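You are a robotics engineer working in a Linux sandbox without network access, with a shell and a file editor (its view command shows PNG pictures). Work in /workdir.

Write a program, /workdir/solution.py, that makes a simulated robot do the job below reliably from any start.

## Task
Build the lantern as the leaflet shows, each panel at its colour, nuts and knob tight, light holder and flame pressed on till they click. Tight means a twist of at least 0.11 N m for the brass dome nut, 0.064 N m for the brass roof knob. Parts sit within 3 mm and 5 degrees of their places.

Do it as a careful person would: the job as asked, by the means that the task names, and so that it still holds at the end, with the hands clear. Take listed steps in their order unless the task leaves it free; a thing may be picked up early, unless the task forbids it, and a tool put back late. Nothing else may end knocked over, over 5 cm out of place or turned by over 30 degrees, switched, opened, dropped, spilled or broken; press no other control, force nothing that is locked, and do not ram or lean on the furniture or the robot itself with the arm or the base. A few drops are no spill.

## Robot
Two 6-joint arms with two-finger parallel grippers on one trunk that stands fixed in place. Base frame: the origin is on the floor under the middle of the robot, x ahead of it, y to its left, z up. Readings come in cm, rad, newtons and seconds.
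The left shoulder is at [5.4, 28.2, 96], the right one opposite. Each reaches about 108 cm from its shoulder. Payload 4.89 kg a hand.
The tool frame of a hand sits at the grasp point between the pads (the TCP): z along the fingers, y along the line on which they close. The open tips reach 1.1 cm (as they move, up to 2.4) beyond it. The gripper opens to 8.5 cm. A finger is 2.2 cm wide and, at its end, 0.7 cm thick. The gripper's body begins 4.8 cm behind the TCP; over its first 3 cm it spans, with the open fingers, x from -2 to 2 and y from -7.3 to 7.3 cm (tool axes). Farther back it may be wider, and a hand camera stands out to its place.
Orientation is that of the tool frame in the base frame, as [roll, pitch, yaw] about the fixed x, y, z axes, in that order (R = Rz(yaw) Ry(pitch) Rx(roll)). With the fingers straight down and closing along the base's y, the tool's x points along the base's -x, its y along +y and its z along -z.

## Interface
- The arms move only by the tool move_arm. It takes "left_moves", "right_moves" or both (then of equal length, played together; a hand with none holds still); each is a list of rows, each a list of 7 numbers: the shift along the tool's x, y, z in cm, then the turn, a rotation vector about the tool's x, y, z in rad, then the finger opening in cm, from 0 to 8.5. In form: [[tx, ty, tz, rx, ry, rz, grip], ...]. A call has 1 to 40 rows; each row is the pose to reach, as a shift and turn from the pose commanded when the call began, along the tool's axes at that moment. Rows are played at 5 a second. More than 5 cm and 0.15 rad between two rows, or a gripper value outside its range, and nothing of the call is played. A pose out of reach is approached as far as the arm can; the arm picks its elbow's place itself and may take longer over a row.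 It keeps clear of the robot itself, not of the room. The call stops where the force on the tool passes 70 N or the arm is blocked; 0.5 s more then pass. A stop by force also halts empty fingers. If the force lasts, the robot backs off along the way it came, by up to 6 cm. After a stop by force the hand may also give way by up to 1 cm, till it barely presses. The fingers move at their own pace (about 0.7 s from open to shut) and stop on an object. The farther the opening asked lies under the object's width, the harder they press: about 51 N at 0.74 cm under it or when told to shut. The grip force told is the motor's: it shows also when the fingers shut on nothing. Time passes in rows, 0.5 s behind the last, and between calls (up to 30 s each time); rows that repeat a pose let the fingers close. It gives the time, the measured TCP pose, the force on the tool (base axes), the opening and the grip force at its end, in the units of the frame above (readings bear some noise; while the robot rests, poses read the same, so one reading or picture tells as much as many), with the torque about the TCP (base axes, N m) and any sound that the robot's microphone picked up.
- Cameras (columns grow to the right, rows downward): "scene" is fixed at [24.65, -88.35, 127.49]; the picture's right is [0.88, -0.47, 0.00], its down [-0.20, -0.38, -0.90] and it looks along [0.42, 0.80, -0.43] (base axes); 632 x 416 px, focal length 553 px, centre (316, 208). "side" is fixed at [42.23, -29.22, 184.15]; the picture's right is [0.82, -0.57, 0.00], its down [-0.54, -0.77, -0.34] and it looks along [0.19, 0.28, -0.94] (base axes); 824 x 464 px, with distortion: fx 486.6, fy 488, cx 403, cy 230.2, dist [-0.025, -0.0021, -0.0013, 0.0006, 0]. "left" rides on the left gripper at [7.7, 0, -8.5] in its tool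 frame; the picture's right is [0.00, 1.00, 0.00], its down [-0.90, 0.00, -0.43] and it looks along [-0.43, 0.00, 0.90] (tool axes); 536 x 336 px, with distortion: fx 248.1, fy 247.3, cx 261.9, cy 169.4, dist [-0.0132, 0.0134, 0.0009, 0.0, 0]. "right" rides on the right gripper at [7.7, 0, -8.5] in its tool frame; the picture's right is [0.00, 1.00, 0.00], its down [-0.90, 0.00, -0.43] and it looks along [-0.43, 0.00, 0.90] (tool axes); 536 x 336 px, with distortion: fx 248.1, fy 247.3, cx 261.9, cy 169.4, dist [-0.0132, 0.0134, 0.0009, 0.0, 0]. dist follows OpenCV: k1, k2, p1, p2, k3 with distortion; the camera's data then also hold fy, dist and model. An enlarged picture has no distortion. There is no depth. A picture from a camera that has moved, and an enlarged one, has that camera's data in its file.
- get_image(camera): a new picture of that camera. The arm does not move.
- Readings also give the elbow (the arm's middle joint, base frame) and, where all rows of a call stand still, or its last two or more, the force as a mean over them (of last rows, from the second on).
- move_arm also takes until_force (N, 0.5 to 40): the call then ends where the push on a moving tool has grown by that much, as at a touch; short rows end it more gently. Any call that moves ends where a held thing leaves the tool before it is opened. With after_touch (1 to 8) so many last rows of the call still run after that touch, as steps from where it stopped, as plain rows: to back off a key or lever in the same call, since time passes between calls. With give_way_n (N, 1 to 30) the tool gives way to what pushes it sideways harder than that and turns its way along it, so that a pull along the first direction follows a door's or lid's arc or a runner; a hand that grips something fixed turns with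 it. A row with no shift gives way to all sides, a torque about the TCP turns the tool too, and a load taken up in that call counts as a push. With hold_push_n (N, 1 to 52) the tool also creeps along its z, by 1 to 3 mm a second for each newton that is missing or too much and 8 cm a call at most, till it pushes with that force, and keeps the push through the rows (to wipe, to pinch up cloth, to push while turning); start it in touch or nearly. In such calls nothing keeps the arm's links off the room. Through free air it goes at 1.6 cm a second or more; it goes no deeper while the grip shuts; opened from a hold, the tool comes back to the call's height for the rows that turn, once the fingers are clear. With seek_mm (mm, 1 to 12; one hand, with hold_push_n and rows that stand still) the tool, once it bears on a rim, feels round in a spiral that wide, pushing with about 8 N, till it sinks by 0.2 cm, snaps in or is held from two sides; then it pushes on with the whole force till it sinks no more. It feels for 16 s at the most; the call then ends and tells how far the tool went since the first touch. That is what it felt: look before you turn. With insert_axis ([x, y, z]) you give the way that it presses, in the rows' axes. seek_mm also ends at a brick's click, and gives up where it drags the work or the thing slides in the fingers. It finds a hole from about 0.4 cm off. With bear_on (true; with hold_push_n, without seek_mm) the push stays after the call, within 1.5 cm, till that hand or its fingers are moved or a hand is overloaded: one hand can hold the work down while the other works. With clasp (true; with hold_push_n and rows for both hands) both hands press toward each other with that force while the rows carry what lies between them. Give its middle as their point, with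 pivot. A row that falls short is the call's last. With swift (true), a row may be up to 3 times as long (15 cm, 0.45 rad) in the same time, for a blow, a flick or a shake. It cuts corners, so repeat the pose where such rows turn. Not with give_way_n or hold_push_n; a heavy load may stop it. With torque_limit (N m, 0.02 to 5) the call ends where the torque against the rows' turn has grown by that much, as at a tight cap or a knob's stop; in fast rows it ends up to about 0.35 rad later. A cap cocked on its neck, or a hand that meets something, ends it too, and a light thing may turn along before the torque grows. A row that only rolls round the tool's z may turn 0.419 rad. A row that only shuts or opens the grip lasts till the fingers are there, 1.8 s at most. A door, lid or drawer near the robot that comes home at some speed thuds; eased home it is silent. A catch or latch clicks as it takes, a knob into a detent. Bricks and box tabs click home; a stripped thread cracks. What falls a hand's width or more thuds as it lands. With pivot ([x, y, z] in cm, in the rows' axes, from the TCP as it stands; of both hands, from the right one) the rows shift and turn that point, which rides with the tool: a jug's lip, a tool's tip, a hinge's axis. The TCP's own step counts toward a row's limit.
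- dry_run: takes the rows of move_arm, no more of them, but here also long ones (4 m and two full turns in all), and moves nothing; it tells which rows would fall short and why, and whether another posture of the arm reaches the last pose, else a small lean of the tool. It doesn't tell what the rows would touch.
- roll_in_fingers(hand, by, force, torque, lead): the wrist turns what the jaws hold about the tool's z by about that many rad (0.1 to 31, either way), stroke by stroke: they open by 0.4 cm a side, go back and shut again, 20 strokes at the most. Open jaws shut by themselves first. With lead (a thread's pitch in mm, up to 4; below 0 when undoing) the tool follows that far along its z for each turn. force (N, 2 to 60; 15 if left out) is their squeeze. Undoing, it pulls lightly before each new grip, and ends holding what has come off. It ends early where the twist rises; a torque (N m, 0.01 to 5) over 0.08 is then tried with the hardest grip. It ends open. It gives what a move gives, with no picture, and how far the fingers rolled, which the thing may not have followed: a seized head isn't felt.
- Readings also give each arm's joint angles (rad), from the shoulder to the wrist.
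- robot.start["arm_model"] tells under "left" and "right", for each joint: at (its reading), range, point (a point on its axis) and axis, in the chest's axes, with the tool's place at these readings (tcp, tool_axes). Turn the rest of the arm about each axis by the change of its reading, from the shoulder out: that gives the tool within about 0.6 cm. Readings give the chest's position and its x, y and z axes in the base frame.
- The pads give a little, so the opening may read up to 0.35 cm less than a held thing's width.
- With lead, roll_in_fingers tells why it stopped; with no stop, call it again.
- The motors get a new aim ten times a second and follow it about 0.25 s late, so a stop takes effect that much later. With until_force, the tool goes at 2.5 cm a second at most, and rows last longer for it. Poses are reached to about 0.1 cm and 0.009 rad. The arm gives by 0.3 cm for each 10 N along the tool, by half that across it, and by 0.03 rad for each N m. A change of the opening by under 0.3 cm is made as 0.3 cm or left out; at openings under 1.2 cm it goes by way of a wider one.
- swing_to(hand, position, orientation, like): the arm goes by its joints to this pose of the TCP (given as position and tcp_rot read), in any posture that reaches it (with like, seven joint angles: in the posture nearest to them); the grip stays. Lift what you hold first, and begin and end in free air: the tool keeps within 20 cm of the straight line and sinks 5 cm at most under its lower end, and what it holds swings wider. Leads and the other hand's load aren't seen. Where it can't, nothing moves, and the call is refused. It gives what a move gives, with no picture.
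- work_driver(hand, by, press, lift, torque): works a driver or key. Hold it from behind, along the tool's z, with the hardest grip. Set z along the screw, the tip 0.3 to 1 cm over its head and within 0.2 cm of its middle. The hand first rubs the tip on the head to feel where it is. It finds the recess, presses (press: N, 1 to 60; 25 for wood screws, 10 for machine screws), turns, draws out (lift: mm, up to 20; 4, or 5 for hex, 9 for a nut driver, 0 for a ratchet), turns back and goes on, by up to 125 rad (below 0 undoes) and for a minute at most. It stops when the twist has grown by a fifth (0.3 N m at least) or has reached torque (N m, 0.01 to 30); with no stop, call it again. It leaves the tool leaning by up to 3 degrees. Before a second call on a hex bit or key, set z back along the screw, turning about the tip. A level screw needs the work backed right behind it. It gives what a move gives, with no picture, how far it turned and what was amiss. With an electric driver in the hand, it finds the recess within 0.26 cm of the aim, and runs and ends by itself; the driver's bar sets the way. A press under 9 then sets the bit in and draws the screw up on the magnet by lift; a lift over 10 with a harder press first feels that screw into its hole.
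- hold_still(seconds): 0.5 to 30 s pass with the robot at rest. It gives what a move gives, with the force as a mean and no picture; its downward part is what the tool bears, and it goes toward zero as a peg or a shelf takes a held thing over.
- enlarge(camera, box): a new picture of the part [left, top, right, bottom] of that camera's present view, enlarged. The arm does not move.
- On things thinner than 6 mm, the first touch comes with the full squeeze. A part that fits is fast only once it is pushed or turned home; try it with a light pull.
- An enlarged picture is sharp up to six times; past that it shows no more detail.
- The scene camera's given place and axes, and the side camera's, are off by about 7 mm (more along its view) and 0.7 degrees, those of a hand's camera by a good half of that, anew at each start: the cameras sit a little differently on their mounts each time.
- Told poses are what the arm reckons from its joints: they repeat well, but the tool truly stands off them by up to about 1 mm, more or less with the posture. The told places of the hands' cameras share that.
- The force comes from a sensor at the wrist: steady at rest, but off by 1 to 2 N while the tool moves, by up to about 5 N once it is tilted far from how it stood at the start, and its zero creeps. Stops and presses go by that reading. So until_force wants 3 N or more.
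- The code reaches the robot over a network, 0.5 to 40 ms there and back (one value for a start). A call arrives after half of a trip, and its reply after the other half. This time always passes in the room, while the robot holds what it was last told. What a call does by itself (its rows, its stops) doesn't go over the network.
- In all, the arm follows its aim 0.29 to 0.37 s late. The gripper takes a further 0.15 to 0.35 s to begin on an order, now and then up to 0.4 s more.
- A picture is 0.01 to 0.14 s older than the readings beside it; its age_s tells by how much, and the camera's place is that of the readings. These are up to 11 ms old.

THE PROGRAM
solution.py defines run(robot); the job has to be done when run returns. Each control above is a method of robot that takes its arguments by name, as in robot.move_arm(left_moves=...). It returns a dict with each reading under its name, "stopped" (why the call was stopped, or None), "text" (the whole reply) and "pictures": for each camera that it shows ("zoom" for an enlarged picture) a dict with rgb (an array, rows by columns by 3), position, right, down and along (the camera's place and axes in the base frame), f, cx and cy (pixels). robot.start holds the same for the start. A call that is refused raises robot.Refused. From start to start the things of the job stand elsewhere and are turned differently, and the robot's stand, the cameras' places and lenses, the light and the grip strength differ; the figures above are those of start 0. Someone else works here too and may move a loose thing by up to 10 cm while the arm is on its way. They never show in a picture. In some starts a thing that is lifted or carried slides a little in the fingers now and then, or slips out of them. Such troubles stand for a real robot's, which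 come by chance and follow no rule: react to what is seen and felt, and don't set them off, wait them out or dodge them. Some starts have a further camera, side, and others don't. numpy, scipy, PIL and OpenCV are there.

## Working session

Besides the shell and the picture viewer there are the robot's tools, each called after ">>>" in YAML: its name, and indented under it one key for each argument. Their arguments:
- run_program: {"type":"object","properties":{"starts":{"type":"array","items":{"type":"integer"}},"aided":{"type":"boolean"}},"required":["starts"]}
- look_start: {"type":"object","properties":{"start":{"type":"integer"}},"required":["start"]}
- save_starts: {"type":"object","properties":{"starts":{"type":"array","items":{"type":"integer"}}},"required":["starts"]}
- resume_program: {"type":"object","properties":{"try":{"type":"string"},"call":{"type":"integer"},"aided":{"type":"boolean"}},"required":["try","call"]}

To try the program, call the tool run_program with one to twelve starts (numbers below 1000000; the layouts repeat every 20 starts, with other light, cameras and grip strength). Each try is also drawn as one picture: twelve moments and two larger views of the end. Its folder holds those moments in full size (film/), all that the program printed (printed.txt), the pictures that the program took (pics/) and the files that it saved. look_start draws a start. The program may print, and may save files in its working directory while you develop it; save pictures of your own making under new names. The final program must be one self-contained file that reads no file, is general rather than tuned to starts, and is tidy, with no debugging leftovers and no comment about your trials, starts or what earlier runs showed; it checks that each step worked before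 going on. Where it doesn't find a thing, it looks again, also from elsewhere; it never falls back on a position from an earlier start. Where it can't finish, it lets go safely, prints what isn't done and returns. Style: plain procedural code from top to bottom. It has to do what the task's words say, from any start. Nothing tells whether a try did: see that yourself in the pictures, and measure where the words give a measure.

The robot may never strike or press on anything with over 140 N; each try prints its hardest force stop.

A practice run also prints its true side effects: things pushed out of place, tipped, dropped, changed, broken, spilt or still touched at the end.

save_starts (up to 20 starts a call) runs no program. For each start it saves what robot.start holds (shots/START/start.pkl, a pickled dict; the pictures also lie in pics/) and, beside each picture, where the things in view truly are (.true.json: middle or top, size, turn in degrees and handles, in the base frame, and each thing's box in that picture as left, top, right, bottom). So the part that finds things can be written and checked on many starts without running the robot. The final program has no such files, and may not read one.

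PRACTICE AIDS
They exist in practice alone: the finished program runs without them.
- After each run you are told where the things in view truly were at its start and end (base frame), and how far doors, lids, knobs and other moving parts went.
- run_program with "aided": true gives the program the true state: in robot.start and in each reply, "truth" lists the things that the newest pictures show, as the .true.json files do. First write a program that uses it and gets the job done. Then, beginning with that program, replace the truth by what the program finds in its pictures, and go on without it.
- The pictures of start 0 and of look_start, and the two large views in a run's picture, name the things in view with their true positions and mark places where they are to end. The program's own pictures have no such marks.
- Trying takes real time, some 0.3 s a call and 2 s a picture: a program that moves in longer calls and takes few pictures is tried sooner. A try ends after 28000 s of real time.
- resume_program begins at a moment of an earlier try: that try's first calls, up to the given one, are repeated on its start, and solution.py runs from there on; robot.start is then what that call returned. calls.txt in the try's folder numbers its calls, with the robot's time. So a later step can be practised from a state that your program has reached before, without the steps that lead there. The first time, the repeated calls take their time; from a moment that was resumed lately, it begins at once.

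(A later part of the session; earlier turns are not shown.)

>>> run_program:
  starts: [1,4,7,8,9,10,12,14,17,18]
  aided: true

```text
start 1: the program ran to its end; ended at 11739 s after 6695 calls; force stops 1, the hardest at 75 N; side effects: none; picture: runs/018_start1/film.png
truly, at the start (base frame, cm): lantern base middle [86.2, -17.1, 81.9], turned -100.0 degrees; grooved corner post middle [75.6, 11.5, 80.6], turned -90.0 degrees; yellow sun panel middle [87.8, 21.5, 80.5], turned -90.0 degrees; grooved corner post middle [75.6, 4.5, 80.6], turned 0.0 degrees; green leaf panel middle [74.2, 21.5, 80.5], turned -90.0 degrees; grooved corner post middle [84.6, 11.5, 80.6], turned 90.0 degrees; blue wave panel middle [94.6, 21.5, 80.5], turned -90.0 degrees; grooved corner post middle [84.6, 4.5, 80.6], turned -90.0 degrees; pink heart panel middle [81.0, 21.5, 80.5], turned -90.0 degrees; battery tea light middle [77.7, -42.8, 76.1], turned -37.0 degrees; lantern top frame middle [91.2, -37.6, 76.1], turned -95.0 degrees; lantern roof middle [90.0, -52.0, 77.0], turned -95.0 degrees; brass dome nut middle [73.2, -31.1, 75.5], turned -95.0 degrees; brass dome nut middle [72.8, -36.1, 75.5], turned -95.0 degrees; brass dome nut middle [70.7, -42.1, 75.5], turned 9.0 degrees; brass dome nut middle [72.0, -46.0, 75.5], turned -95.0 degrees
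truly, at the end (base frame, cm): lantern base middle [81.5, -17.8, 81.9], turned -107.0 degrees; grooved corner post middle [84.7, -24.0, 81.8], turned 77.0 degrees; yellow sun panel middle [71.6, -69.1, 74.1], turned -180.0 degrees; grooved corner post middle [75.2, -21.2, 81.8], turned -17.0 degrees; green leaf panel middle [80.0, -22.6, 81.7], turned 163.0 degrees; grooved corner post middle [87.8, -14.5, 81.8], turned 163.0 degrees; blue wave panel middle [74.5, -35.2, 76.3], turned 72.0 degrees; grooved corner post middle [78.2, -11.6, 81.8], turned -111.0 degrees; pink heart panel middle [82.9, 19.4, 76.3], turned -173.0 degrees; battery tea light middle [81.4, -17.8, 77.9], turned -107.0 degrees; lantern top frame middle [91.2, -37.6, 76.1], turned -95.0 degrees; lantern roof middle [90.0, -52.0, 77.0], turned -95.0 degrees; brass dome nut middle [73.2, -31.1, 75.5], turned -95.0 degrees; brass dome nut middle [72.8, -36.1, 75.5], turned -95.0 degrees; brass dome nut middle [70.7, -42.1, 75.5], turned 9.0 degrees; brass dome nut middle [72.0, -46.0, 75.5], turned -95.0 degrees
GAVE UP pink the right hand did not get where it was sent
GAVE UP yellow the yellow does not go in
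GAVE UP blue the blue does not go in
GAVE UP frame the frame lies where no hand can take it
calls 6695 cpu 1744 real 18288

start 4: the program ran to its end; ended at 2605 s after 1502 calls; force stops 1, the hardest at 90 N; side effects: none; picture: runs/018_start4/film.png
truly, at the start (base frame, cm): lantern base middle [71.9, -16.5, 81.9], turned -93.0 degrees; grooved corner post middle [61.5, 13.6, 80.6], turned -89.0 degrees; yellow sun panel middle [73.5, 23.8, 80.5], turned -89.0 degrees; grooved corner post middle [61.6, 6.6, 80.6], turned 1.0 degrees; green leaf panel middle [59.9, 23.5, 80.5], turned -89.0 degrees; grooved corner post middle [70.5, 13.8, 80.6], turned 91.0 degrees; blue wave panel middle [80.3, 24.0, 80.5], turned -89.0 degrees; grooved corner post middle [70.6, 6.8, 80.6], turned -89.0 degrees; pink heart panel middle [66.7, 23.7, 80.5], turned -89.0 degrees; battery tea light middle [64.8, -40.8, 76.1], turned -86.0 degrees; lantern top frame middle [76.3, -35.9, 76.1], turned -86.0 degrees; lantern roof middle [77.3, -50.4, 77.0], turned -86.0 degrees; brass dome nut middle [59.0, -30.0, 75.5], turned 20.0 degrees; brass dome nut middle [58.2, -39.8, 75.5], turned 27.0 degrees; brass dome nut middle [57.9, -44.4, 75.5], turned -173.0 degrees; brass dome nut middle [61.4, -49.4, 75.5], turned -40.0 degrees
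truly, at the end (base frame, cm): lantern base middle [71.6, -17.0, 81.9], turned -94.0 degrees; grooved corner post middle [76.2, -22.3, 81.8], turned 87.0 degrees; yellow sun panel middle [66.6, -16.7, 81.7], turned 86.0 degrees; grooved corner post middle [66.2, -21.6, 81.8], turned -5.0 degrees; green leaf panel middle [71.3, -22.0, 81.7], turned 176.0 degrees; grooved corner post middle [76.9, -12.4, 81.8], turned 176.0 degrees; blue wave panel middle [76.5, -17.3, 81.7], turned -94.0 degrees; grooved corner post middle [67.0, -11.7, 81.8], turned -94.0 degrees; pink heart panel middle [71.9, -12.0, 81.7], turned -4.0 degrees; battery tea light middle [71.6, -17.1, 77.9], turned -76.0 degrees; lantern top frame middle [76.3, -35.9, 76.1], turned -86.0 degrees; lantern roof middle [77.3, -50.4, 77.0], turned -86.0 degrees; brass dome nut middle [59.0, -30.0, 75.5], turned 20.0 degrees; brass dome nut middle [58.2, -39.8, 75.5], turned 27.0 degrees; brass dome nut middle [57.9, -44.4, 75.5], turned -173.0 degrees; brass dome nut middle [61.4, -49.4, 75.5], turned -40.0 degrees
GAVE UP frame the frame is not to be found
calls 1502 cpu 200 real 3502

start 7: the program ran to its end; ended at 3025 s after 1678 calls; force stops 0; side effects: none; picture: runs/018_start7/film.png
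truly, at the start (base frame, cm): lantern base middle [79.8, -15.6, 81.9], turned -86.0 degrees; grooved corner post middle [71.4, 14.8, 80.6], turned -92.0 degrees; yellow sun panel middle [83.9, 24.5, 80.5], turned -92.0 degrees; grooved corner post middle [71.2, 7.8, 80.6], turned -2.0 degrees; green leaf panel middle [70.3, 24.8, 80.5], turned -92.0 degrees; grooved corner post middle [80.4, 14.5, 80.6], turned 88.0 degrees; blue wave panel middle [90.7, 24.3, 80.5], turned -92.0 degrees; grooved corner post middle [80.2, 7.5, 80.6], turned -92.0 degrees; pink heart panel middle [77.1, 24.6, 80.5], turned -92.0 degrees; battery tea light middle [74.0, -44.1, 76.1], turned 117.0 degrees; lantern top frame middle [87.2, -36.8, 76.1], turned -96.0 degrees; lantern roof middle [85.7, -51.2, 77.0], turned -96.0 degrees; brass dome nut middle [71.1, -30.0, 75.5], turned -149.0 degrees; brass dome nut middle [68.8, -34.9, 75.5], turned -96.0 degrees; brass dome nut middle [68.3, -39.8, 75.5], turned -96.0 degrees; brass dome nut middle [65.9, -46.1, 75.5], turned 141.0 degrees
truly, at the end (base frame, cm): lantern base middle [79.9, -15.6, 81.9], turned -85.0 degrees; grooved corner post middle [85.3, -20.1, 81.8], turned 93.0 degrees; yellow sun panel middle [74.9, -16.0, 81.7], turned 94.0 degrees; grooved corner post middle [74.5, -10.9, 81.8], turned -85.0 degrees; green leaf panel middle [80.4, -20.6, 81.7], turned -175.0 degrees; grooved corner post middle [84.4, -10.1, 81.8], turned -175.0 degrees; blue wave panel middle [84.9, -15.0, 81.7], turned -85.0 degrees; grooved corner post middle [75.3, -21.0, 81.8], turned 5.0 degrees; pink heart panel middle [65.2, -31.6, 75.4], turned 169.0 degrees; battery tea light middle [79.8, -15.6, 77.9], turned 134.0 degrees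; lantern top frame middle [87.2, -36.8, 76.1], turned -96.0 degrees; lantern roof middle [85.7, -51.2, 77.0], turned -96.0 degrees; brass dome nut middle [71.1, -30.0, 75.5], turned -149.0 degrees; brass dome nut middle [68.9, -34.9, 75.5], turned -96.0 degrees; brass dome nut middle [68.3, -39.8, 75.5], turned -96.0 degrees; brass dome nut middle [65.9, -46.1, 75.5], turned 141.0 degrees
GAVE UP pink the pink panel is not in the left hand as it should be
GAVE UP frame the left hand did not get where it was sent
calls 1678 cpu 400 real 4219

start 8: the program ran to its end; ended at 3656 s after 2110 calls; force stops 0; side effects: none; picture: runs/018_start8/film.png
truly, at the start (base frame, cm): lantern base middle [82.6, -5.0, 81.9], turned -90.0 degrees; grooved corner post middle [67.8, 25.2, 80.6], turned -90.0 degrees; yellow sun panel middle [80.1, 35.1, 80.5], turned -90.0 degrees; grooved corner post middle [67.8, 18.2, 80.6], turned 0.0 degrees; green leaf panel middle [66.5, 35.2, 80.5], turned -90.0 degrees; grooved corner post middle [76.8, 25.1, 80.6], turned 90.0 degrees; blue wave panel middle [86.9, 35.1, 80.5], turned -90.0 degrees; grooved corner post middle [76.8, 18.1, 80.6], turned -90.0 degrees; pink heart panel middle [73.3, 35.2, 80.5], turned -90.0 degrees; battery tea light middle [75.6, -29.2, 76.1], turned -3.0 degrees; lantern top frame middle [86.5, -27.3, 76.1], turned -95.0 degrees; lantern roof middle [85.2, -41.8, 77.0], turned -95.0 degrees; brass dome nut middle [67.7, -18.7, 75.5], turned 70.0 degrees; brass dome nut middle [67.0, -25.7, 75.5], turned 26.0 degrees; brass dome nut middle [69.5, -29.9, 75.5], turned -142.0 degrees; brass dome nut middle [68.4, -37.8, 75.5], turned -160.0 degrees
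truly, at the end (base frame, cm): lantern base middle [75.2, -5.0, 81.9], turned -93.0 degrees; grooved corner post middle [79.9, -10.2, 81.8], turned 88.0 degrees; yellow sun panel middle [70.2, -4.7, 83.0], turned -93.0 degrees; grooved corner post middle [70.5, 0.3, 81.8], turned -93.0 degrees; green leaf panel middle [74.9, -10.0, 81.7], turned 177.0 degrees; grooved corner post middle [80.4, -0.2, 81.8], turned 177.0 degrees; blue wave panel middle [80.2, -5.1, 81.7], turned -93.0 degrees; grooved corner post middle [70.0, -9.7, 81.8], turned -5.0 degrees; pink heart panel middle [75.4, 0.0, 81.7], turned -3.0 degrees; battery tea light middle [75.1, -5.0, 77.9], turned -4.0 degrees; lantern top frame middle [86.5, -27.3, 76.1], turned -95.0 degrees; lantern roof middle [85.2, -41.8, 77.0], turned -95.0 degrees; brass dome nut middle [67.7, -18.7, 75.5], turned 70.0 degrees; brass dome nut middle [67.0, -25.7, 75.5], turned 26.0 degrees; brass dome nut middle [69.5, -29.9, 75.5], turned -142.0 degrees; brass dome nut middle [68.4, -37.8, 75.5], turned -160.0 degrees
GAVE UP flame the flame lies where no hand can take it
GAVE UP yellow the yellow panel does not sit at its place
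GAVE UP frame the frame is not to be found
calls 2110 cpu 459 real 5509

start 9: the program ran to its end; ended at 1850 s after 1074 calls; force stops 0; side effects: none; picture: runs/018_start9/film.png
truly, at the start (base frame, cm): lantern base middle [75.9, -3.2, 81.9], turned -79.0 degrees; grooved corner post middle [66.7, 27.6, 80.6], turned -89.0 degrees; yellow sun panel middle [78.7, 37.8, 80.5], turned -89.0 degrees; grooved corner post middle [66.8, 20.6, 80.6], turned 1.0 degrees; green leaf panel middle [65.1, 37.6, 80.5], turned -89.0 degrees; grooved corner post middle [75.7, 27.8, 80.6], turned 91.0 degrees; blue wave panel middle [85.5, 38.0, 80.5], turned -89.0 degrees; grooved corner post middle [75.8, 20.8, 80.6], turned -89.0 degrees; pink heart panel middle [71.9, 37.7, 80.5], turned -89.0 degrees; battery tea light middle [67.9, -26.0, 76.1], turned -37.0 degrees; lantern top frame middle [81.6, -23.5, 76.1], turned -90.0 degrees; lantern roof middle [79.3, -36.7, 77.0], turned -93.0 degrees; brass dome nut middle [63.1, -18.5, 75.5], turned -90.0 degrees; brass dome nut middle [63.1, -23.5, 75.5], turned -90.0 degrees; brass dome nut middle [63.1, -28.5, 75.5], turned -90.0 degrees; brass dome nut middle [60.6, -33.2, 75.5], turned -111.0 degrees
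truly, at the end (base frame, cm): lantern base middle [74.8, -3.1, 81.9], turned -79.0 degrees; grooved corner post middle [80.6, -7.0, 81.8], turned 101.0 degrees; yellow sun panel middle [69.8, -3.9, 81.7], turned 102.0 degrees; grooved corner post middle [70.8, -8.9, 81.8], turned 11.0 degrees; green leaf panel middle [75.7, -8.0, 81.7], turned -168.0 degrees; grooved corner post middle [78.7, 2.8, 81.8], turned -169.0 degrees; blue wave panel middle [79.5, -2.1, 81.7], turned -79.0 degrees; grooved corner post middle [68.8, 0.9, 81.8], turned -79.0 degrees; pink heart panel middle [73.7, 1.8, 81.7], turned 11.0 degrees; battery tea light middle [74.5, -3.4, 78.2], turned -51.0 degrees; lantern top frame middle [81.6, -23.5, 76.1], turned -90.0 degrees; lantern roof middle [79.3, -36.7, 77.0], turned -93.0 degrees; brass dome nut middle [63.1, -18.5, 75.5], turned -90.0 degrees; brass dome nut middle [63.1, -23.5, 75.5], turned -90.0 degrees; brass dome nut middle [63.1, -28.5, 75.5], turned -90.0 degrees; brass dome nut middle [60.6, -33.2, 75.5], turned -111.0 degrees
GAVE UP frame the frame is not to be found
calls 1074 cpu 198 real 2578

start 10: the program ran to its end; ended at 4919 s after 3359 calls; force stops 0; side effects: ln panel sun on the floor; picture: runs/018_start10/film.png
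truly, at the start (base frame, cm): lantern base middle [69.9, -3.2, 81.9], turned -91.0 degrees; grooved corner post middle [60.5, 28.7, 80.6], turned -88.0 degrees; yellow sun panel middle [72.5, 39.0, 80.5], turned -88.0 degrees; grooved corner post middle [60.7, 21.7, 80.6], turned 2.0 degrees; green leaf panel middle [58.9, 38.6, 80.5], turned -88.0 degrees; grooved corner post middle [69.5, 28.9, 80.6], turned 92.0 degrees; blue wave panel middle [79.3, 39.2, 80.5], turned -88.0 degrees; grooved corner post middle [69.7, 21.9, 80.6], turned -88.0 degrees; pink heart panel middle [65.7, 38.8, 80.5], turned -88.0 degrees; battery tea light middle [62.8, -27.0, 76.1], turned -91.0 degrees; lantern top frame middle [76.2, -21.4, 76.1], turned 102.0 degrees; lantern roof middle [74.3, -37.7, 77.0], turned -91.0 degrees; brass dome nut middle [56.3, -17.8, 75.5], turned -91.0 degrees; brass dome nut middle [56.2, -22.8, 75.5], turned -91.0 degrees; brass dome nut middle [56.0, -27.8, 75.5], turned -91.0 degrees; brass dome nut middle [55.9, -32.8, 75.5], turned -91.0 degrees
truly, at the end (base frame, cm): lantern base middle [62.9, -8.2, 81.9], turned -180.0 degrees; grooved corner post middle [57.9, -13.1, 81.8], turned -4.0 degrees; yellow sun panel middle [44.2, -45.3, 0.1], turned -96.0 degrees; grooved corner post middle [57.9, -3.2, 81.8], turned -86.0 degrees; green leaf panel middle [58.0, -8.2, 81.7], turned 90.0 degrees; grooved corner post middle [67.9, -13.2, 81.8], turned 90.0 degrees; blue wave panel middle [60.1, -34.2, 76.3], turned -177.0 degrees; grooved corner post middle [67.9, -3.1, 81.8], turned 178.0 degrees; pink heart panel middle [67.8, -8.2, 81.7], turned -90.0 degrees; battery tea light middle [64.3, -4.4, 77.8], turned 66.0 degrees; lantern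 top frame middle [75.1, -24.2, 76.1], turned 104.0 degrees; lantern roof middle [73.6, -40.6, 77.0], turned -90.0 degrees; brass dome nut middle [55.1, -21.1, 75.5], turned -90.0 degrees; brass dome nut middle [55.1, -26.1, 75.5], turned -90.0 degrees; brass dome nut middle [55.0, -31.1, 75.5], turned -89.0 degrees; brass dome nut middle [55.0, -36.1, 75.5], turned -90.0 degrees
GAVE UP blue the blue does not go in
GAVE UP frame the frame is not to be found
calls 3359 cpu 232 real 8278

start 12: the program ran to its end; ended at 2059 s after 1181 calls; force stops 0; side effects: none; picture: runs/018_start12/film.png
truly, at the start (base frame, cm): lantern base middle [76.8, -16.4, 81.9], turned -94.0 degrees; grooved corner post middle [64.9, 14.8, 80.6], turned -98.0 degrees; yellow sun panel middle [78.3, 23.1, 80.5], turned -98.0 degrees; grooved corner post middle [63.9, 7.9, 80.6], turned -8.0 degrees; green leaf panel middle [64.8, 24.9, 80.5], turned -98.0 degrees; grooved corner post middle [73.8, 13.6, 80.6], turned 82.0 degrees; blue wave panel middle [85.1, 22.2, 80.5], turned -98.0 degrees; grooved corner post middle [72.8, 6.7, 80.6], turned -98.0 degrees; pink heart panel middle [71.6, 24.0, 80.5], turned -98.0 degrees; battery tea light middle [67.2, -40.0, 76.1], turned -174.0 degrees; lantern top frame middle [80.4, -36.4, 76.1], turned -93.0 degrees; lantern roof middle [79.5, -50.9, 77.0], turned -93.0 degrees; brass dome nut middle [62.2, -30.3, 75.5], turned -93.0 degrees; brass dome nut middle [61.9, -35.3, 75.5], turned -93.0 degrees; brass dome nut middle [60.4, -44.8, 75.5], turned -165.0 degrees; brass dome nut middle [65.0, -48.0, 75.5], turned 123.0 degrees
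truly, at the end (base frame, cm): lantern base middle [76.6, -16.4, 81.9], turned -94.0 degrees; grooved corner post middle [81.2, -21.7, 81.8], turned 88.0 degrees; yellow sun panel middle [71.6, -16.1, 81.7], turned 87.0 degrees; grooved corner post middle [71.3, -21.1, 81.8], turned -6.0 degrees; green leaf panel middle [76.2, -21.4, 81.7], turned 177.0 degrees; grooved corner post middle [81.8, -11.8, 81.8], turned 173.0 degrees; blue wave panel middle [81.5, -16.8, 81.7], turned -94.0 degrees; grooved corner post middle [71.9, -11.2, 81.8], turned -94.0 degrees; pink heart panel middle [76.9, -11.5, 81.7], turned -3.0 degrees; battery tea light middle [96.2, -25.8, 75.5], turned -29.0 degrees; lantern top frame middle [80.4, -36.4, 76.1], turned -93.0 degrees; lantern roof middle [79.5, -50.9, 77.0], turned -93.0 degrees; brass dome nut middle [62.2, -30.3, 75.5], turned -93.0 degrees; brass dome nut middle [61.9, -35.3, 75.5], turned -93.0 degrees; brass dome nut middle [60.4, -44.8, 75.5], turned -165.0 degrees; brass dome nut middle [65.0, -48.0, 75.5], turned 123.0 degrees
GAVE UP frame the frame is not to be found
calls 1181 cpu 244 real 2754

start 14: the program ran to its end; ended at 4059 s after 2352 calls; force stops 0; side effects: none; picture: runs/018_start14/film.png
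truly, at the start (base frame, cm): lantern base middle [80.9, -21.7, 81.9], turned -97.0 degrees; grooved corner post middle [69.9, 12.0, 80.6], turned -97.0 degrees; yellow sun panel middle [83.3, 20.4, 80.5], turned -97.0 degrees; grooved corner post middle [69.0, 5.1, 80.6], turned -7.0 degrees; green leaf panel middle [69.8, 22.1, 80.5], turned -97.0 degrees; grooved corner post middle [78.8, 10.9, 80.6], turned 83.0 degrees; blue wave panel middle [90.1, 19.5, 80.5], turned -97.0 degrees; grooved corner post middle [77.9, 3.9, 80.6], turned -97.0 degrees; pink heart panel middle [76.6, 21.3, 80.5], turned -97.0 degrees; battery tea light middle [74.3, -45.8, 76.1], turned -86.0 degrees; lantern top frame middle [85.8, -41.0, 76.1], turned -86.0 degrees; lantern roof middle [90.3, -56.1, 77.0], turned -93.0 degrees; brass dome nut middle [66.8, -36.5, 75.5], turned 87.0 degrees; brass dome nut middle [67.3, -42.3, 75.5], turned -86.0 degrees; brass dome nut middle [67.6, -47.3, 75.5], turned -86.0 degrees; brass dome nut middle [68.0, -52.2, 75.5], turned -86.0 degrees
truly, at the end (base frame, cm): lantern base middle [80.9, -21.5, 81.9], turned -98.0 degrees; grooved corner post middle [76.6, -15.8, 81.8], turned -98.0 degrees; yellow sun panel middle [76.0, -20.8, 82.9], turned -98.0 degrees; grooved corner post middle [75.2, -25.8, 81.8], turned -8.0 degrees; green leaf panel middle [80.3, -26.4, 81.7], turned 173.0 degrees; grooved corner post middle [86.5, -17.2, 81.8], turned 173.0 degrees; blue wave panel middle [85.9, -22.1, 81.7], turned 82.0 degrees; grooved corner post middle [85.2, -27.1, 81.8], turned 81.0 degrees; pink heart panel middle [81.6, -16.6, 81.7], turned -8.0 degrees; battery tea light middle [80.8, -21.5, 77.9], turned -83.0 degrees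; lantern top frame middle [85.8, -41.0, 76.1], turned -86.0 degrees; lantern roof middle [90.3, -56.1, 77.0], turned -93.0 degrees; brass dome nut middle [66.8, -36.5, 75.5], turned 87.0 degrees; brass dome nut middle [67.3, -42.3, 75.5], turned -86.0 degrees; brass dome nut middle [67.6, -47.3, 75.5], turned -86.0 degrees; brass dome nut middle [68.0, -52.2, 75.5], turned -86.0 degrees
GAVE UP flame the flame lies where no hand can take it
GAVE UP yellow the yellow panel does not sit at its place
GAVE UP frame the frame is not to be found
calls 2352 cpu 547 real 5950

start 17: the program ran to its end; ended at 2856 s after 1679 calls; force stops 1, the hardest at 70 N; side effects: none; picture: runs/018_start17/film.png
truly, at the start (base frame, cm): lantern base middle [79.9, -21.5, 81.9], turned -93.0 degrees; grooved corner post middle [71.0, 8.8, 80.6], turned -88.0 degrees; yellow sun panel middle [82.9, 19.3, 80.5], turned -88.0 degrees; grooved corner post middle [71.3, 1.8, 80.6], turned 2.0 degrees; green leaf panel middle [69.3, 18.7, 80.5], turned -88.0 degrees; grooved corner post middle [80.0, 9.2, 80.6], turned 92.0 degrees; blue wave panel middle [89.6, 19.6, 80.5], turned -88.0 degrees; grooved corner post middle [80.3, 2.2, 80.6], turned -88.0 degrees; pink heart panel middle [76.1, 19.0, 80.5], turned -88.0 degrees; battery tea light middle [74.1, -47.9, 76.1], turned 179.0 degrees; lantern top frame middle [86.4, -43.1, 76.1], turned -91.0 degrees; lantern roof middle [82.4, -57.5, 77.0], turned -28.0 degrees; brass dome nut middle [66.1, -35.2, 75.5], turned 163.0 degrees; brass dome nut middle [66.3, -42.4, 75.5], turned 180.0 degrees; brass dome nut middle [66.6, -47.3, 75.5], turned 127.0 degrees; brass dome nut middle [70.3, -52.8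, 75.5], turned 68.0 degrees
truly, at the end (base frame, cm): lantern base middle [79.7, -21.5, 81.9], turned -92.0 degrees; grooved corner post middle [84.5, -26.6, 81.8], turned 87.0 degrees; yellow sun panel middle [74.8, -21.3, 81.7], turned 88.0 degrees; grooved corner post middle [74.5, -26.2, 81.8], turned -3.0 degrees; green leaf panel middle [79.5, -26.4, 81.7], turned 178.0 degrees; grooved corner post middle [84.9, -16.7, 81.8], turned 179.0 degrees; blue wave panel middle [84.7, -21.7, 81.7], turned 87.0 degrees; grooved corner post middle [74.9, -16.3, 81.8], turned -92.0 degrees; pink heart panel middle [79.9, -16.5, 81.7], turned 177.0 degrees; battery tea light middle [79.7, -21.5, 77.9], turned -172.0 degrees; lantern top frame middle [86.5, -43.1, 76.1], turned -91.0 degrees; lantern roof middle [82.5, -57.6, 77.0], turned -27.0 degrees; brass dome nut middle [66.2, -35.6, 75.5], turned 163.0 degrees; brass dome nut middle [66.4, -42.4, 75.5], turned -180.0 degrees; brass dome nut middle [66.7, -47.3, 75.5], turned 127.0 degrees; brass dome nut middle [70.3, -52.9, 75.5], turned 68.0 degrees
GAVE UP frame the frame is not to be found
calls 1679 cpu 221 real 4186

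start 18: the program ran to its end; ended at 1664 s after 927 calls; force stops 0; side effects: none; picture: runs/018_start18/film.png
truly, at the start (base frame, cm): lantern base middle [75.6, -20.5, 81.9], turned -89.0 degrees; grooved corner post middle [62.9, 9.9, 80.6], turned -90.0 degrees; yellow sun panel middle [75.2, 19.9, 80.5], turned -90.0 degrees; grooved corner post middle [62.9, 2.9, 80.6], turned 0.0 degrees; green leaf panel middle [61.6, 19.9, 80.5], turned -90.0 degrees; grooved corner post middle [71.9, 9.9, 80.6], turned 90.0 degrees; blue wave panel middle [82.0, 19.8, 80.5], turned -90.0 degrees; grooved corner post middle [71.9, 2.9, 80.6], turned -90.0 degrees; pink heart panel middle [68.4, 19.9, 80.5], turned -90.0 degrees; battery tea light middle [69.3, -49.0, 76.1], turned 114.0 degrees; lantern top frame middle [81.6, -43.5, 76.1], turned -90.0 degrees; lantern roof middle [81.6, -58.0, 77.0], turned -90.0 degrees; brass dome nut middle [62.6, -36.9, 75.5], turned 24.0 degrees; brass dome nut middle [60.5, -44.3, 75.5], turned 18.0 degrees; brass dome nut middle [61.0, -50.1, 75.5], turned -141.0 degrees; brass dome nut middle [63.1, -53.5, 75.5], turned -90.0 degrees
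truly, at the end (base frame, cm): lantern base middle [75.6, -20.4, 81.9], turned -88.0 degrees; grooved corner post middle [80.8, -25.3, 81.8], turned 92.0 degrees; yellow sun panel middle [70.6, -20.6, 81.7], turned 91.0 degrees; grooved corner post middle [70.7, -25.5, 81.8], turned 2.0 degrees; green leaf panel middle [75.6, -25.4, 81.7], turned -179.0 degrees; grooved corner post middle [80.4, -15.3, 81.8], turned -177.0 degrees; blue wave panel middle [80.6, -20.2, 81.7], turned -88.0 degrees; grooved corner post middle [70.4, -15.6, 81.8], turned -88.0 degrees; pink heart panel middle [75.4, -15.4, 81.7], turned 1.0 degrees; battery tea light middle [76.2, -19.4, 78.8], turned 119.0 degrees; lantern top frame middle [81.6, -43.5, 76.1], turned -90.0 degrees; lantern roof middle [81.6, -58.0, 77.0], turned -90.0 degrees; brass dome nut middle [62.6, -36.9, 75.5], turned 24.0 degrees; brass dome nut middle [60.5, -44.3, 75.5], turned 18.0 degrees; brass dome nut middle [61.0, -50.1, 75.5], turned -141.0 degrees; brass dome nut middle [63.1, -53.5, 75.5], turned -90.0 degrees
GAVE UP frame the frame is not to be found
calls 927 cpu 180 real 2226
```

```bash
cd /workdir; python3 lg.py 018 | cut -c1-130 | awk '/^018/{print; n=0; next} {n++; if(n<=14) print}'
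```

```text
018_start1 last: 4726 8072.2 CHECKPOINT square
      222 389.5 !! put_flame the flame does not click home
      256 450.9 !! put_flame the flame does not click home
      288 509.4 !! put_flame the flame does not click home
      320 568.5 !! put_flame the flame does not click home
      770 1353.2 !! hover the pink slipped out of the fingers
      801 1420.4 !! take something is in the way of the fingers at the pink
      830 1491.2 !! take something is in the way of the fingers at the pink
      918 1693.5 !! hand_over the left hand was stopped on its way: stopped in row 4 (right hand): the force on the tool passed it
      919 1695.0 !! back_off the right hand did not get where it was sent
      923 1700.4 !! put_panel the pink slipped out of the fingers
     1082 2139.3 !! take the fingers did not close on the pink
     1173 2416.8 !! locate the right hand did not get where it was sent
     1190 2443.0 !! locate the right hand did not get where it was sent
     1389 3005.2 !! take the pink is no longer where it was seen
018_start4 last: 1306 2207.6 CHECKPOINT square
      87 157.5 !! put_holder the holder does not click home
      237 407.8 !! put_flame the flame does not click home
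      270 466.3 !! put_flame the flame does not click home
      304 526.6 !! put_flame the flame does not click home
      336 584.7 !! put_flame the flame does not click home
      475 817.2 !! put_flame the flame does not click home
      507 874.8 !! put_flame the flame does not click home
      540 933.2 !! put_flame the flame does not click home
      573 992.2 !! put_flame the flame does not click home
      606 1051.0 !! put_flame the flame does not click home
      639 1109.8 !! put_flame the flame does not click home
      667 1162.0 !! put_flame the flame does not click home
     1399 2396.5 !! locate the frame is not to be found
     1501 2602.2 !! locate the frame is not to be found
018_start7 last: 1055 1863.7 CHECKPOINT square
      530 940.9 !! hand_over the pink panel is not in the left hand as it should be
      557 989.7 !! hand_over something is in the way of the fingers at the pink panel
      584 1041.2 !! hand_over something is in the way of the fingers at the pink panel
      611 1091.6 !! hand_over something is in the way of the fingers at the pink panel
      638 1140.9 !! hand_over something is in the way of the fingers at the pink panel
      667 1192.1 !! back_off the left hand did not get where it was sent
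      694 1242.9 !! hand_over the pink panel is not in the left hand as it should be
      713 1278.1 !! hand_over the left hand did not get where it was sent
      741 1332.6 !! hand_over the pink panel is not in the left hand as it should be
      768 1385.7 !! hand_over the pink panel is not in the left hand as it should be
      795 1436.3 !! hand_over the pink panel is not in the left hand as it should be
      795 1436.3 GAVE UP pink the pink panel is not in the left hand as it should be
      865 1568.0 !! hand_over the left hand did not get where it was sent
      959 1733.4 !! hand_over the left hand did not get where it was sent
018_start8 last: 1898 3235.3 CHECKPOINT square
      243 414.2 !! put_flame the flame does not click home
      275 464.2 !! take the fingers did not close on the flame
      296 498.3 !! take the flame lies where no hand can take it
      316 530.6 !! take the flame lies where no hand can take it
      336 562.9 !! take the flame lies where no hand can take it
      356 595.1 !! take the flame lies where no hand can take it
      376 627.4 !! take the flame lies where no hand can take it
      396 659.6 !! take the flame lies where no hand can take it
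      416 691.8 !! take the flame lies where no hand can take it
      436 724.0 !! take the flame lies where no hand can take it
      456 756.2 !! take the flame lies where no hand can take it
      476 788.5 !! take the flame lies where no hand can take it
      476 788.5 GAVE UP flame the flame lies where no hand can take it
      600 1005.8 !! hover the post slipped out of the fingers
018_start9 last:  859 1433.2 CHECKPOINT square
      961 1634.5 !! locate the frame is not to be found
     1073 1846.4 !! locate the frame is not to be found
     1073 1846.4 GAVE UP frame the frame is not to be found
018_start10 last: 3099 4442.6 CHECKPOINT square
      49 97.3 !! take the holder is no longer where it was seen
      356 584.2 !! put_post the post does not sit at its place
      690 1138.4 !! seat the yellow does not go down to its place
      722 1180.7 !! seat the yellow does not go down to its place
      759 1227.9 !! seat the yellow does not go down to its place
      870 1402.3 !! seat the yellow does not go down to its place
      931 1480.7 !! seat the yellow does not go down to its place
      968 1531.6 !! seat the yellow does not go down to its place
     1056 1684.8 !! put_panel the yellow panel does not sit at its place
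     1419 2220.7 !! enter the blue does not go in
     1542 2380.3 !! enter the blue does not go in
     1680 2555.8 !! enter the blue does not go in
     1848 2795.2 !! enter the blue does not go in
     1989 2974.3 !! enter the blue does not go in
018_start12 last:  846 1388.9 CHECKPOINT square
      92 158.8 !! put_holder the holder does not click home
      939 1572.9 !! locate the frame is not to be found
     1049 1789.3 !! take the frame is no longer where it was seen
     1180 2053.1 !! locate the frame is not to be found
     1180 2053.1 GAVE UP frame the frame is not to be found
018_start14 last: 1781 2959.3 CHECKPOINT square
      172 289.8 !! take the flame is no longer where it was seen
      228 378.8 !! put_flame the flame does not click home
      265 440.0 !! put_flame the flame does not click home
      290 478.0 !! take the flame lies where no hand can take it
      310 509.8 !! take the flame lies where no hand can take it
      330 541.6 !! take the flame lies where no hand can take it
      350 573.4 !! take the flame lies where no hand can take it
      370 605.2 !! take the flame lies where no hand can take it
      390 636.9 !! take the flame lies where no hand can take it
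      410 668.5 !! take the flame lies where no hand can take it
      430 700.2 !! take the flame lies where no hand can take it
      450 731.9 !! take the flame lies where no hand can take it
      450 731.9 GAVE UP flame the flame lies where no hand can take it
      846 1413.5 !! put_panel the yellow panel does not sit at its place
018_start17 last: 1466 2435.8 CHECKPOINT square
      144 237.1 !! take the fingers did not close on the flame
      603 1001.0 !! put_panel the pink does not come to sit right in the hand
      738 1225.0 !! put_panel the pink does not come to sit right in the hand
      943 1572.0 !! put_panel the yellow does not come to sit right in the hand
     1078 1799.8 !! put_panel the yellow does not come to sit right in the hand
     1213 2026.5 !! put_panel the yellow does not come to sit right in the hand
     1563 2632.6 !! locate the frame is not to be found
     1678 2852.9 !! locate the frame is not to be found
     1678 2852.9 GAVE UP frame the frame is not to be found
018_start18 last:  707 1222.9 CHECKPOINT square
      810 1428.8 !! locate the frame is not to be found
      926 1661.1 !! locate the frame is not to be found
      926 1661.1 GAVE UP frame the frame is not to be found
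```

```bash
cd /workdir && ls && wc -l src/*.py dev/*.py && cat build.sh && cat dev/m3.py && cat dev/wrap.py
```

```text
__pycache__
build.sh
dev
lg.py
mont.py
old
pics
resume.py
runs
shots
show.py
smoke.py
solution.py
src
start0
tab.py
tab.txt
    98 src/core.py
   155 src/detect.py
   637 src/handle.py
   132 src/motion.py
   101 src/parts.py
   390 src/steps.py
   196 src/vision.py
    16 dev/clear.py
    19 dev/d1.py
     9 dev/ed.py
    20 dev/g1.py
    19 dev/g2.py
    34 dev/g3.py
    17 dev/kin.py
    67 dev/lib.py
     6 dev/m1.py
     8 dev/m2.py
    15 dev/m3.py
     6 dev/picmap.py
    17 dev/t1.py
    17 dev/t2.py
   112 dev/wrap.py
    68 dev/x1.py
    48 dev/x2.py
    28 dev/x3.py
    40 dev/x4.py
  2275 total
#!/bin/bash
# build.sh [dev main file]
cd /workdir; SRC="src/core.py src/motion.py src/vision.py src/parts.py src/detect.py src/handle.py src/steps.py"
if [ -n "$1" ]; then cat $SRC dev/wrap.py $1 > solution.py; else cat $SRC > solution.py; fi
python3 -m py_compile solution.py && (python3 -m pyflakes solution.py 2>/dev/null | head; wc -l solution.py)

NAMES='prep holder near light flame post0 post1 post2 post3 green pink yellow blue square frame nut0 nut1 nut2 nut3 roof knob'.split()
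def job(first,last='knob'):
    for name,(_,step,*a) in list(zip(NAMES,JOB))[NAMES.index(first):NAMES.index(last)+1]:
        try: persist(globals()[step.__name__],*a)
        except Trouble as e:
            print('GAVE UP',name,e); L('GAVE UP',name,e)
            if name not in('flame','light','nut0','nut1','nut2','nut3','green','pink','yellow','blue','square'): break
            try: persist(stand_clear)
            except Trouble: break
        checkpoint(name)
    persist(stand_clear)
def main(robot):
    begin(robot)
    job('prep')


# ==== dev instrumentation
import pickle, traceback, time, re, base64, zlib
import sys
LAST=[]; LOG=[]; CALLS=[0]; KEEP=[]
np.set_printoptions(suppress=True,linewidth=220,precision=2)
def L(*a): LOG.append('%4d %6.1f '%(CALLS[0],S.get('now',{}).get('time',0))+' '.join(str(x) for x in a))
class Spy:
    def __init__(s,r): s.r=r; s.start=r.start; s.Refused=r.Refused; s.truth={}
    def __getattr__(s,n):
        f=getattr(s.r,n)
        def g(**k):
            CALLS[0]+=1; rep=f(**k)
            if 'truth' in rep: s.last=rep['truth']
            if n not in('enlarge',):
                opt={a:b for a,b in k.items() if not a.endswith('_moves')}
                h='left' if 'left_moves' in k or k.get('hand')=='left' else 'right'
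                if 'time' in rep: S['now']=rep
                extra=[l for l in rep['text'].split('\n') if not re.match(r'(left|right)(_| joints allow)|time|chest|camera|picture',l) and l.strip()]
                if opt or extra or rep.get('stopped'):
                    L('  ',n[:4],h[0],opt,np.array(rep.get(h+'_position',0)),'F',np.array(rep.get(h+'_force',0)).round(1),'w',rep.get(h+'_gripper_width'),'|',re.sub(r' \(\w+ hand\): the force on the tool changed.*?tool got',' TOUCH',' '.join(extra))[:400])
            return rep
        return g
def _overlay(view,model,T):
    im=np.ascontiguousarray(view['rgb'].clip(0,255).astype('u1'))
    hands=[apply(inv(T),c) for c in view.get('fingers',[])]
    for name,pieces,covers in model:
        P,N=outline(view,pieces,covers+hands,T,7)
        for u in to_pixels(view,apply(T,P)): cv2.circle(im,(int(round(u[0]*16)),int(round(u[1]*16))),12,(0,255,255),-1,cv2.LINE_AA,4)
    return im
_fit=fit; NF=[0]
def fit(model,place,spread,views,*a,**k):
    x,share=_fit(model,place,spread,views,*a,**k); NF[0]+=1
    kind=next((n for n,m in MODELS.items() if m[0][1] is model[0][1]),'x')
    LAST[:]=['#%d %s n%d sh %.2f'%(NF[0],kind,len(views),share)]
    if sys._getframe(1).f_code.co_name=='refit': return x,share
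    if sys._getframe(1).f_code.co_name not in('measure',): L('  fit',LAST[0],np.round(x,2).tolist())
    cv2.imwrite('f%03d_%s.jpg'%(NF[0],kind),np.hstack([_overlay(v,model,place(x,v))[:330] for v in views[-3:]])[:,:,::-1])
    return x,share
def _pose(T): return '%s yaw %.1f tilt %.1f'%(T[:3,3],np.degrees(bearing(T[:3,0])),np.degrees(np.arccos(np.clip(T[2,2],-1,1))))
def _near(kind,T):
    l=[t for t in getattr(S['robot'],'last',[]) if isinstance(t,dict) and {'light':'tea light'}.get(kind,kind) in t['name']] if 'last' in S['robot'].__dict__ else []
    if not l: return ''
    m=middle(kind,T); t=min(l,key=lambda t:norm(vec(*t['centre'])-m))
    return 'TRUE %s z%s y%s t%s'%(t['centre'][:2],t['foot_top_z'][0],t['yaw'],t.get('tilt',''))
_measure=measure
def measure(kind,*a,**k):
    share,T=_measure(kind,*a,**k); L('  meas',LAST[0],_pose(T),_near(kind,T)); return share,T
_agree=agreement
def agreement(*a):
    r=_agree(*a); LOG[-1]+=' ag %.2f'%r; return r
_detect=detect
def detect(view,kind,*a,**k):
    r=_detect(view,kind,*a,**k)
    if r and sys._getframe(2).f_code.co_name!='survey': L('  detect',kind,'z%.1f'%a[1][2],' '.join('%.2f(%.0f,%.0f)%s'%(s,*middle(kind,T)[:2],'t%d'%np.degrees(np.arccos(np.clip(T[2,2],-1,1))) if T[2,2]<.99 else '') for s,T in r[:5]))
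    return r
def _traced(n):
    f=globals()[n]
    def g(*a,**k):
        L(n,*[x for x in a if isinstance(x,(str,int))])
        try: r=f(*a,**k)
        except Trouble as e: L('!!',n,e); raise
        if isinstance(r,np.ndarray) and r.shape==(4,4): L('  ->',n,_pose(r))
        elif isinstance(r,(bool,np.bool_,float)): L('  ->',n,round(float(r),2))
        return r
    globals()[n]=g
for _n in list(globals()):
    if _n.startswith('put_') or _n in('calibrate','take','set_down','square_posts','press','free_place','find_lantern','hand_over','draw_near','hover','enter','seat','screw_on','locate','is_there','seems_unmoved','back_off','get_bearings','straddle','bring'): _traced(_n)
_check=check_hold
def check_hold(hand,*a):
    kind,H=S['held',hand]; n=NF[0]; keep={}
    global look
    l0=look
    def l1(*a,**k): keep['v']=l0(*a,**k); return keep['v']
    look=l1
    try: return _check(hand,*a)
    except Trouble as e: L('!! check_hold',e); raise
    finally:
        look=l0
        if S['held',hand] and 'v' in keep:
            N=S['held',hand][1]; v=keep['v']; T=inv(eye(v))@v['tool']@N
            sh=_fit(MODELS[kind],lambda x,view:T,[1e-4],[v],(.05,))[1]
            L('  hold #%d'%NF[0],hand[0],kind,'fits',NF[0]-n,'sh %.2f'%sh,'d',apply(N@inv(H),(0,0,1.2))-(0,0,1.2),'rot',rotvec((N@inv(H))[:3,:3]))
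            cv2.imwrite('f%03d_hold.jpg'%NF[0],_overlay(v,MODELS[kind],T)[:,:,::-1])
_choose=choose_grip
def choose_grip(kind,*a):
    r=_choose(kind,*a); G=r[2]; L('  grip',r[0],G[:3,3],'z',G[:3,2],'x',G[:3,0],'w',r[3],r[4]); return r
_meeting=meeting
def meeting(*a):
    r=_meeting(*a); G=r[0]@r[1]; L('  meeting',G[:3,3],'takes',G[:3,2],'gives',(r[0]@inv(S['held',a[0]][1]))[:3,2],'tips',apply(r[1],(0,0,2.36)),'views',len(r[2])); return r
_examine=examine
def examine(kind,*a):
    r=_examine(kind,*a); L('  examined',kind,'q %.2f'%r[0],_pose(r[1])); return r
_play=play; RES=[]
def play(hand,poses,**o):
    a=S['aim',hand]; r=_play(hand,poses,**o); n=tcp(hand)
    RES.append('%4d %s n%-2d move %s err mm %s rot mrad %s F %s w %.2f %.0fN %s'%(CALLS[0],hand[0],len(poses),poses[-1][:3,3]-a[:3,3],10*(n[:3,3]-poses[-1][:3,3]),(1000*rotvec(n[:3,:3]@poses[-1][:3,:3].T)).round(),force(hand).round(1),opening(hand),S['now'][hand+'_gripper_force'],o or ''))
    return r
def checkpoint(name):
    L('CHECKPOINT',name)
    pickle.dump({k:v for k,v in S.items() if k not in('robot','now')}|{'calls':CALLS[0]},open('ck_%s.pkl'%name,'wb'))
def restore(robot,blob):
    S.clear(); S.update(pickle.loads(zlib.decompress(base64.b64decode(blob)))); CALLS[0]=S.pop('calls'); S['robot']=robot; S['now']=robot.start
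def run(robot):
    t0=time.time()
    try: main(Spy(robot))
    except Exception as e:
        L(traceback.format_exc()); print('FAILED',traceback.format_exc()[-200:])
    print('calls',CALLS[0],'cpu %.0f'%time.process_time(),'real %.0f'%(time.time()-t0))
    open('res.txt','w').write('\n'.join(RES)+'\n')
    open('log.txt','w').write('\n'.join(LOG)+'\n')
```

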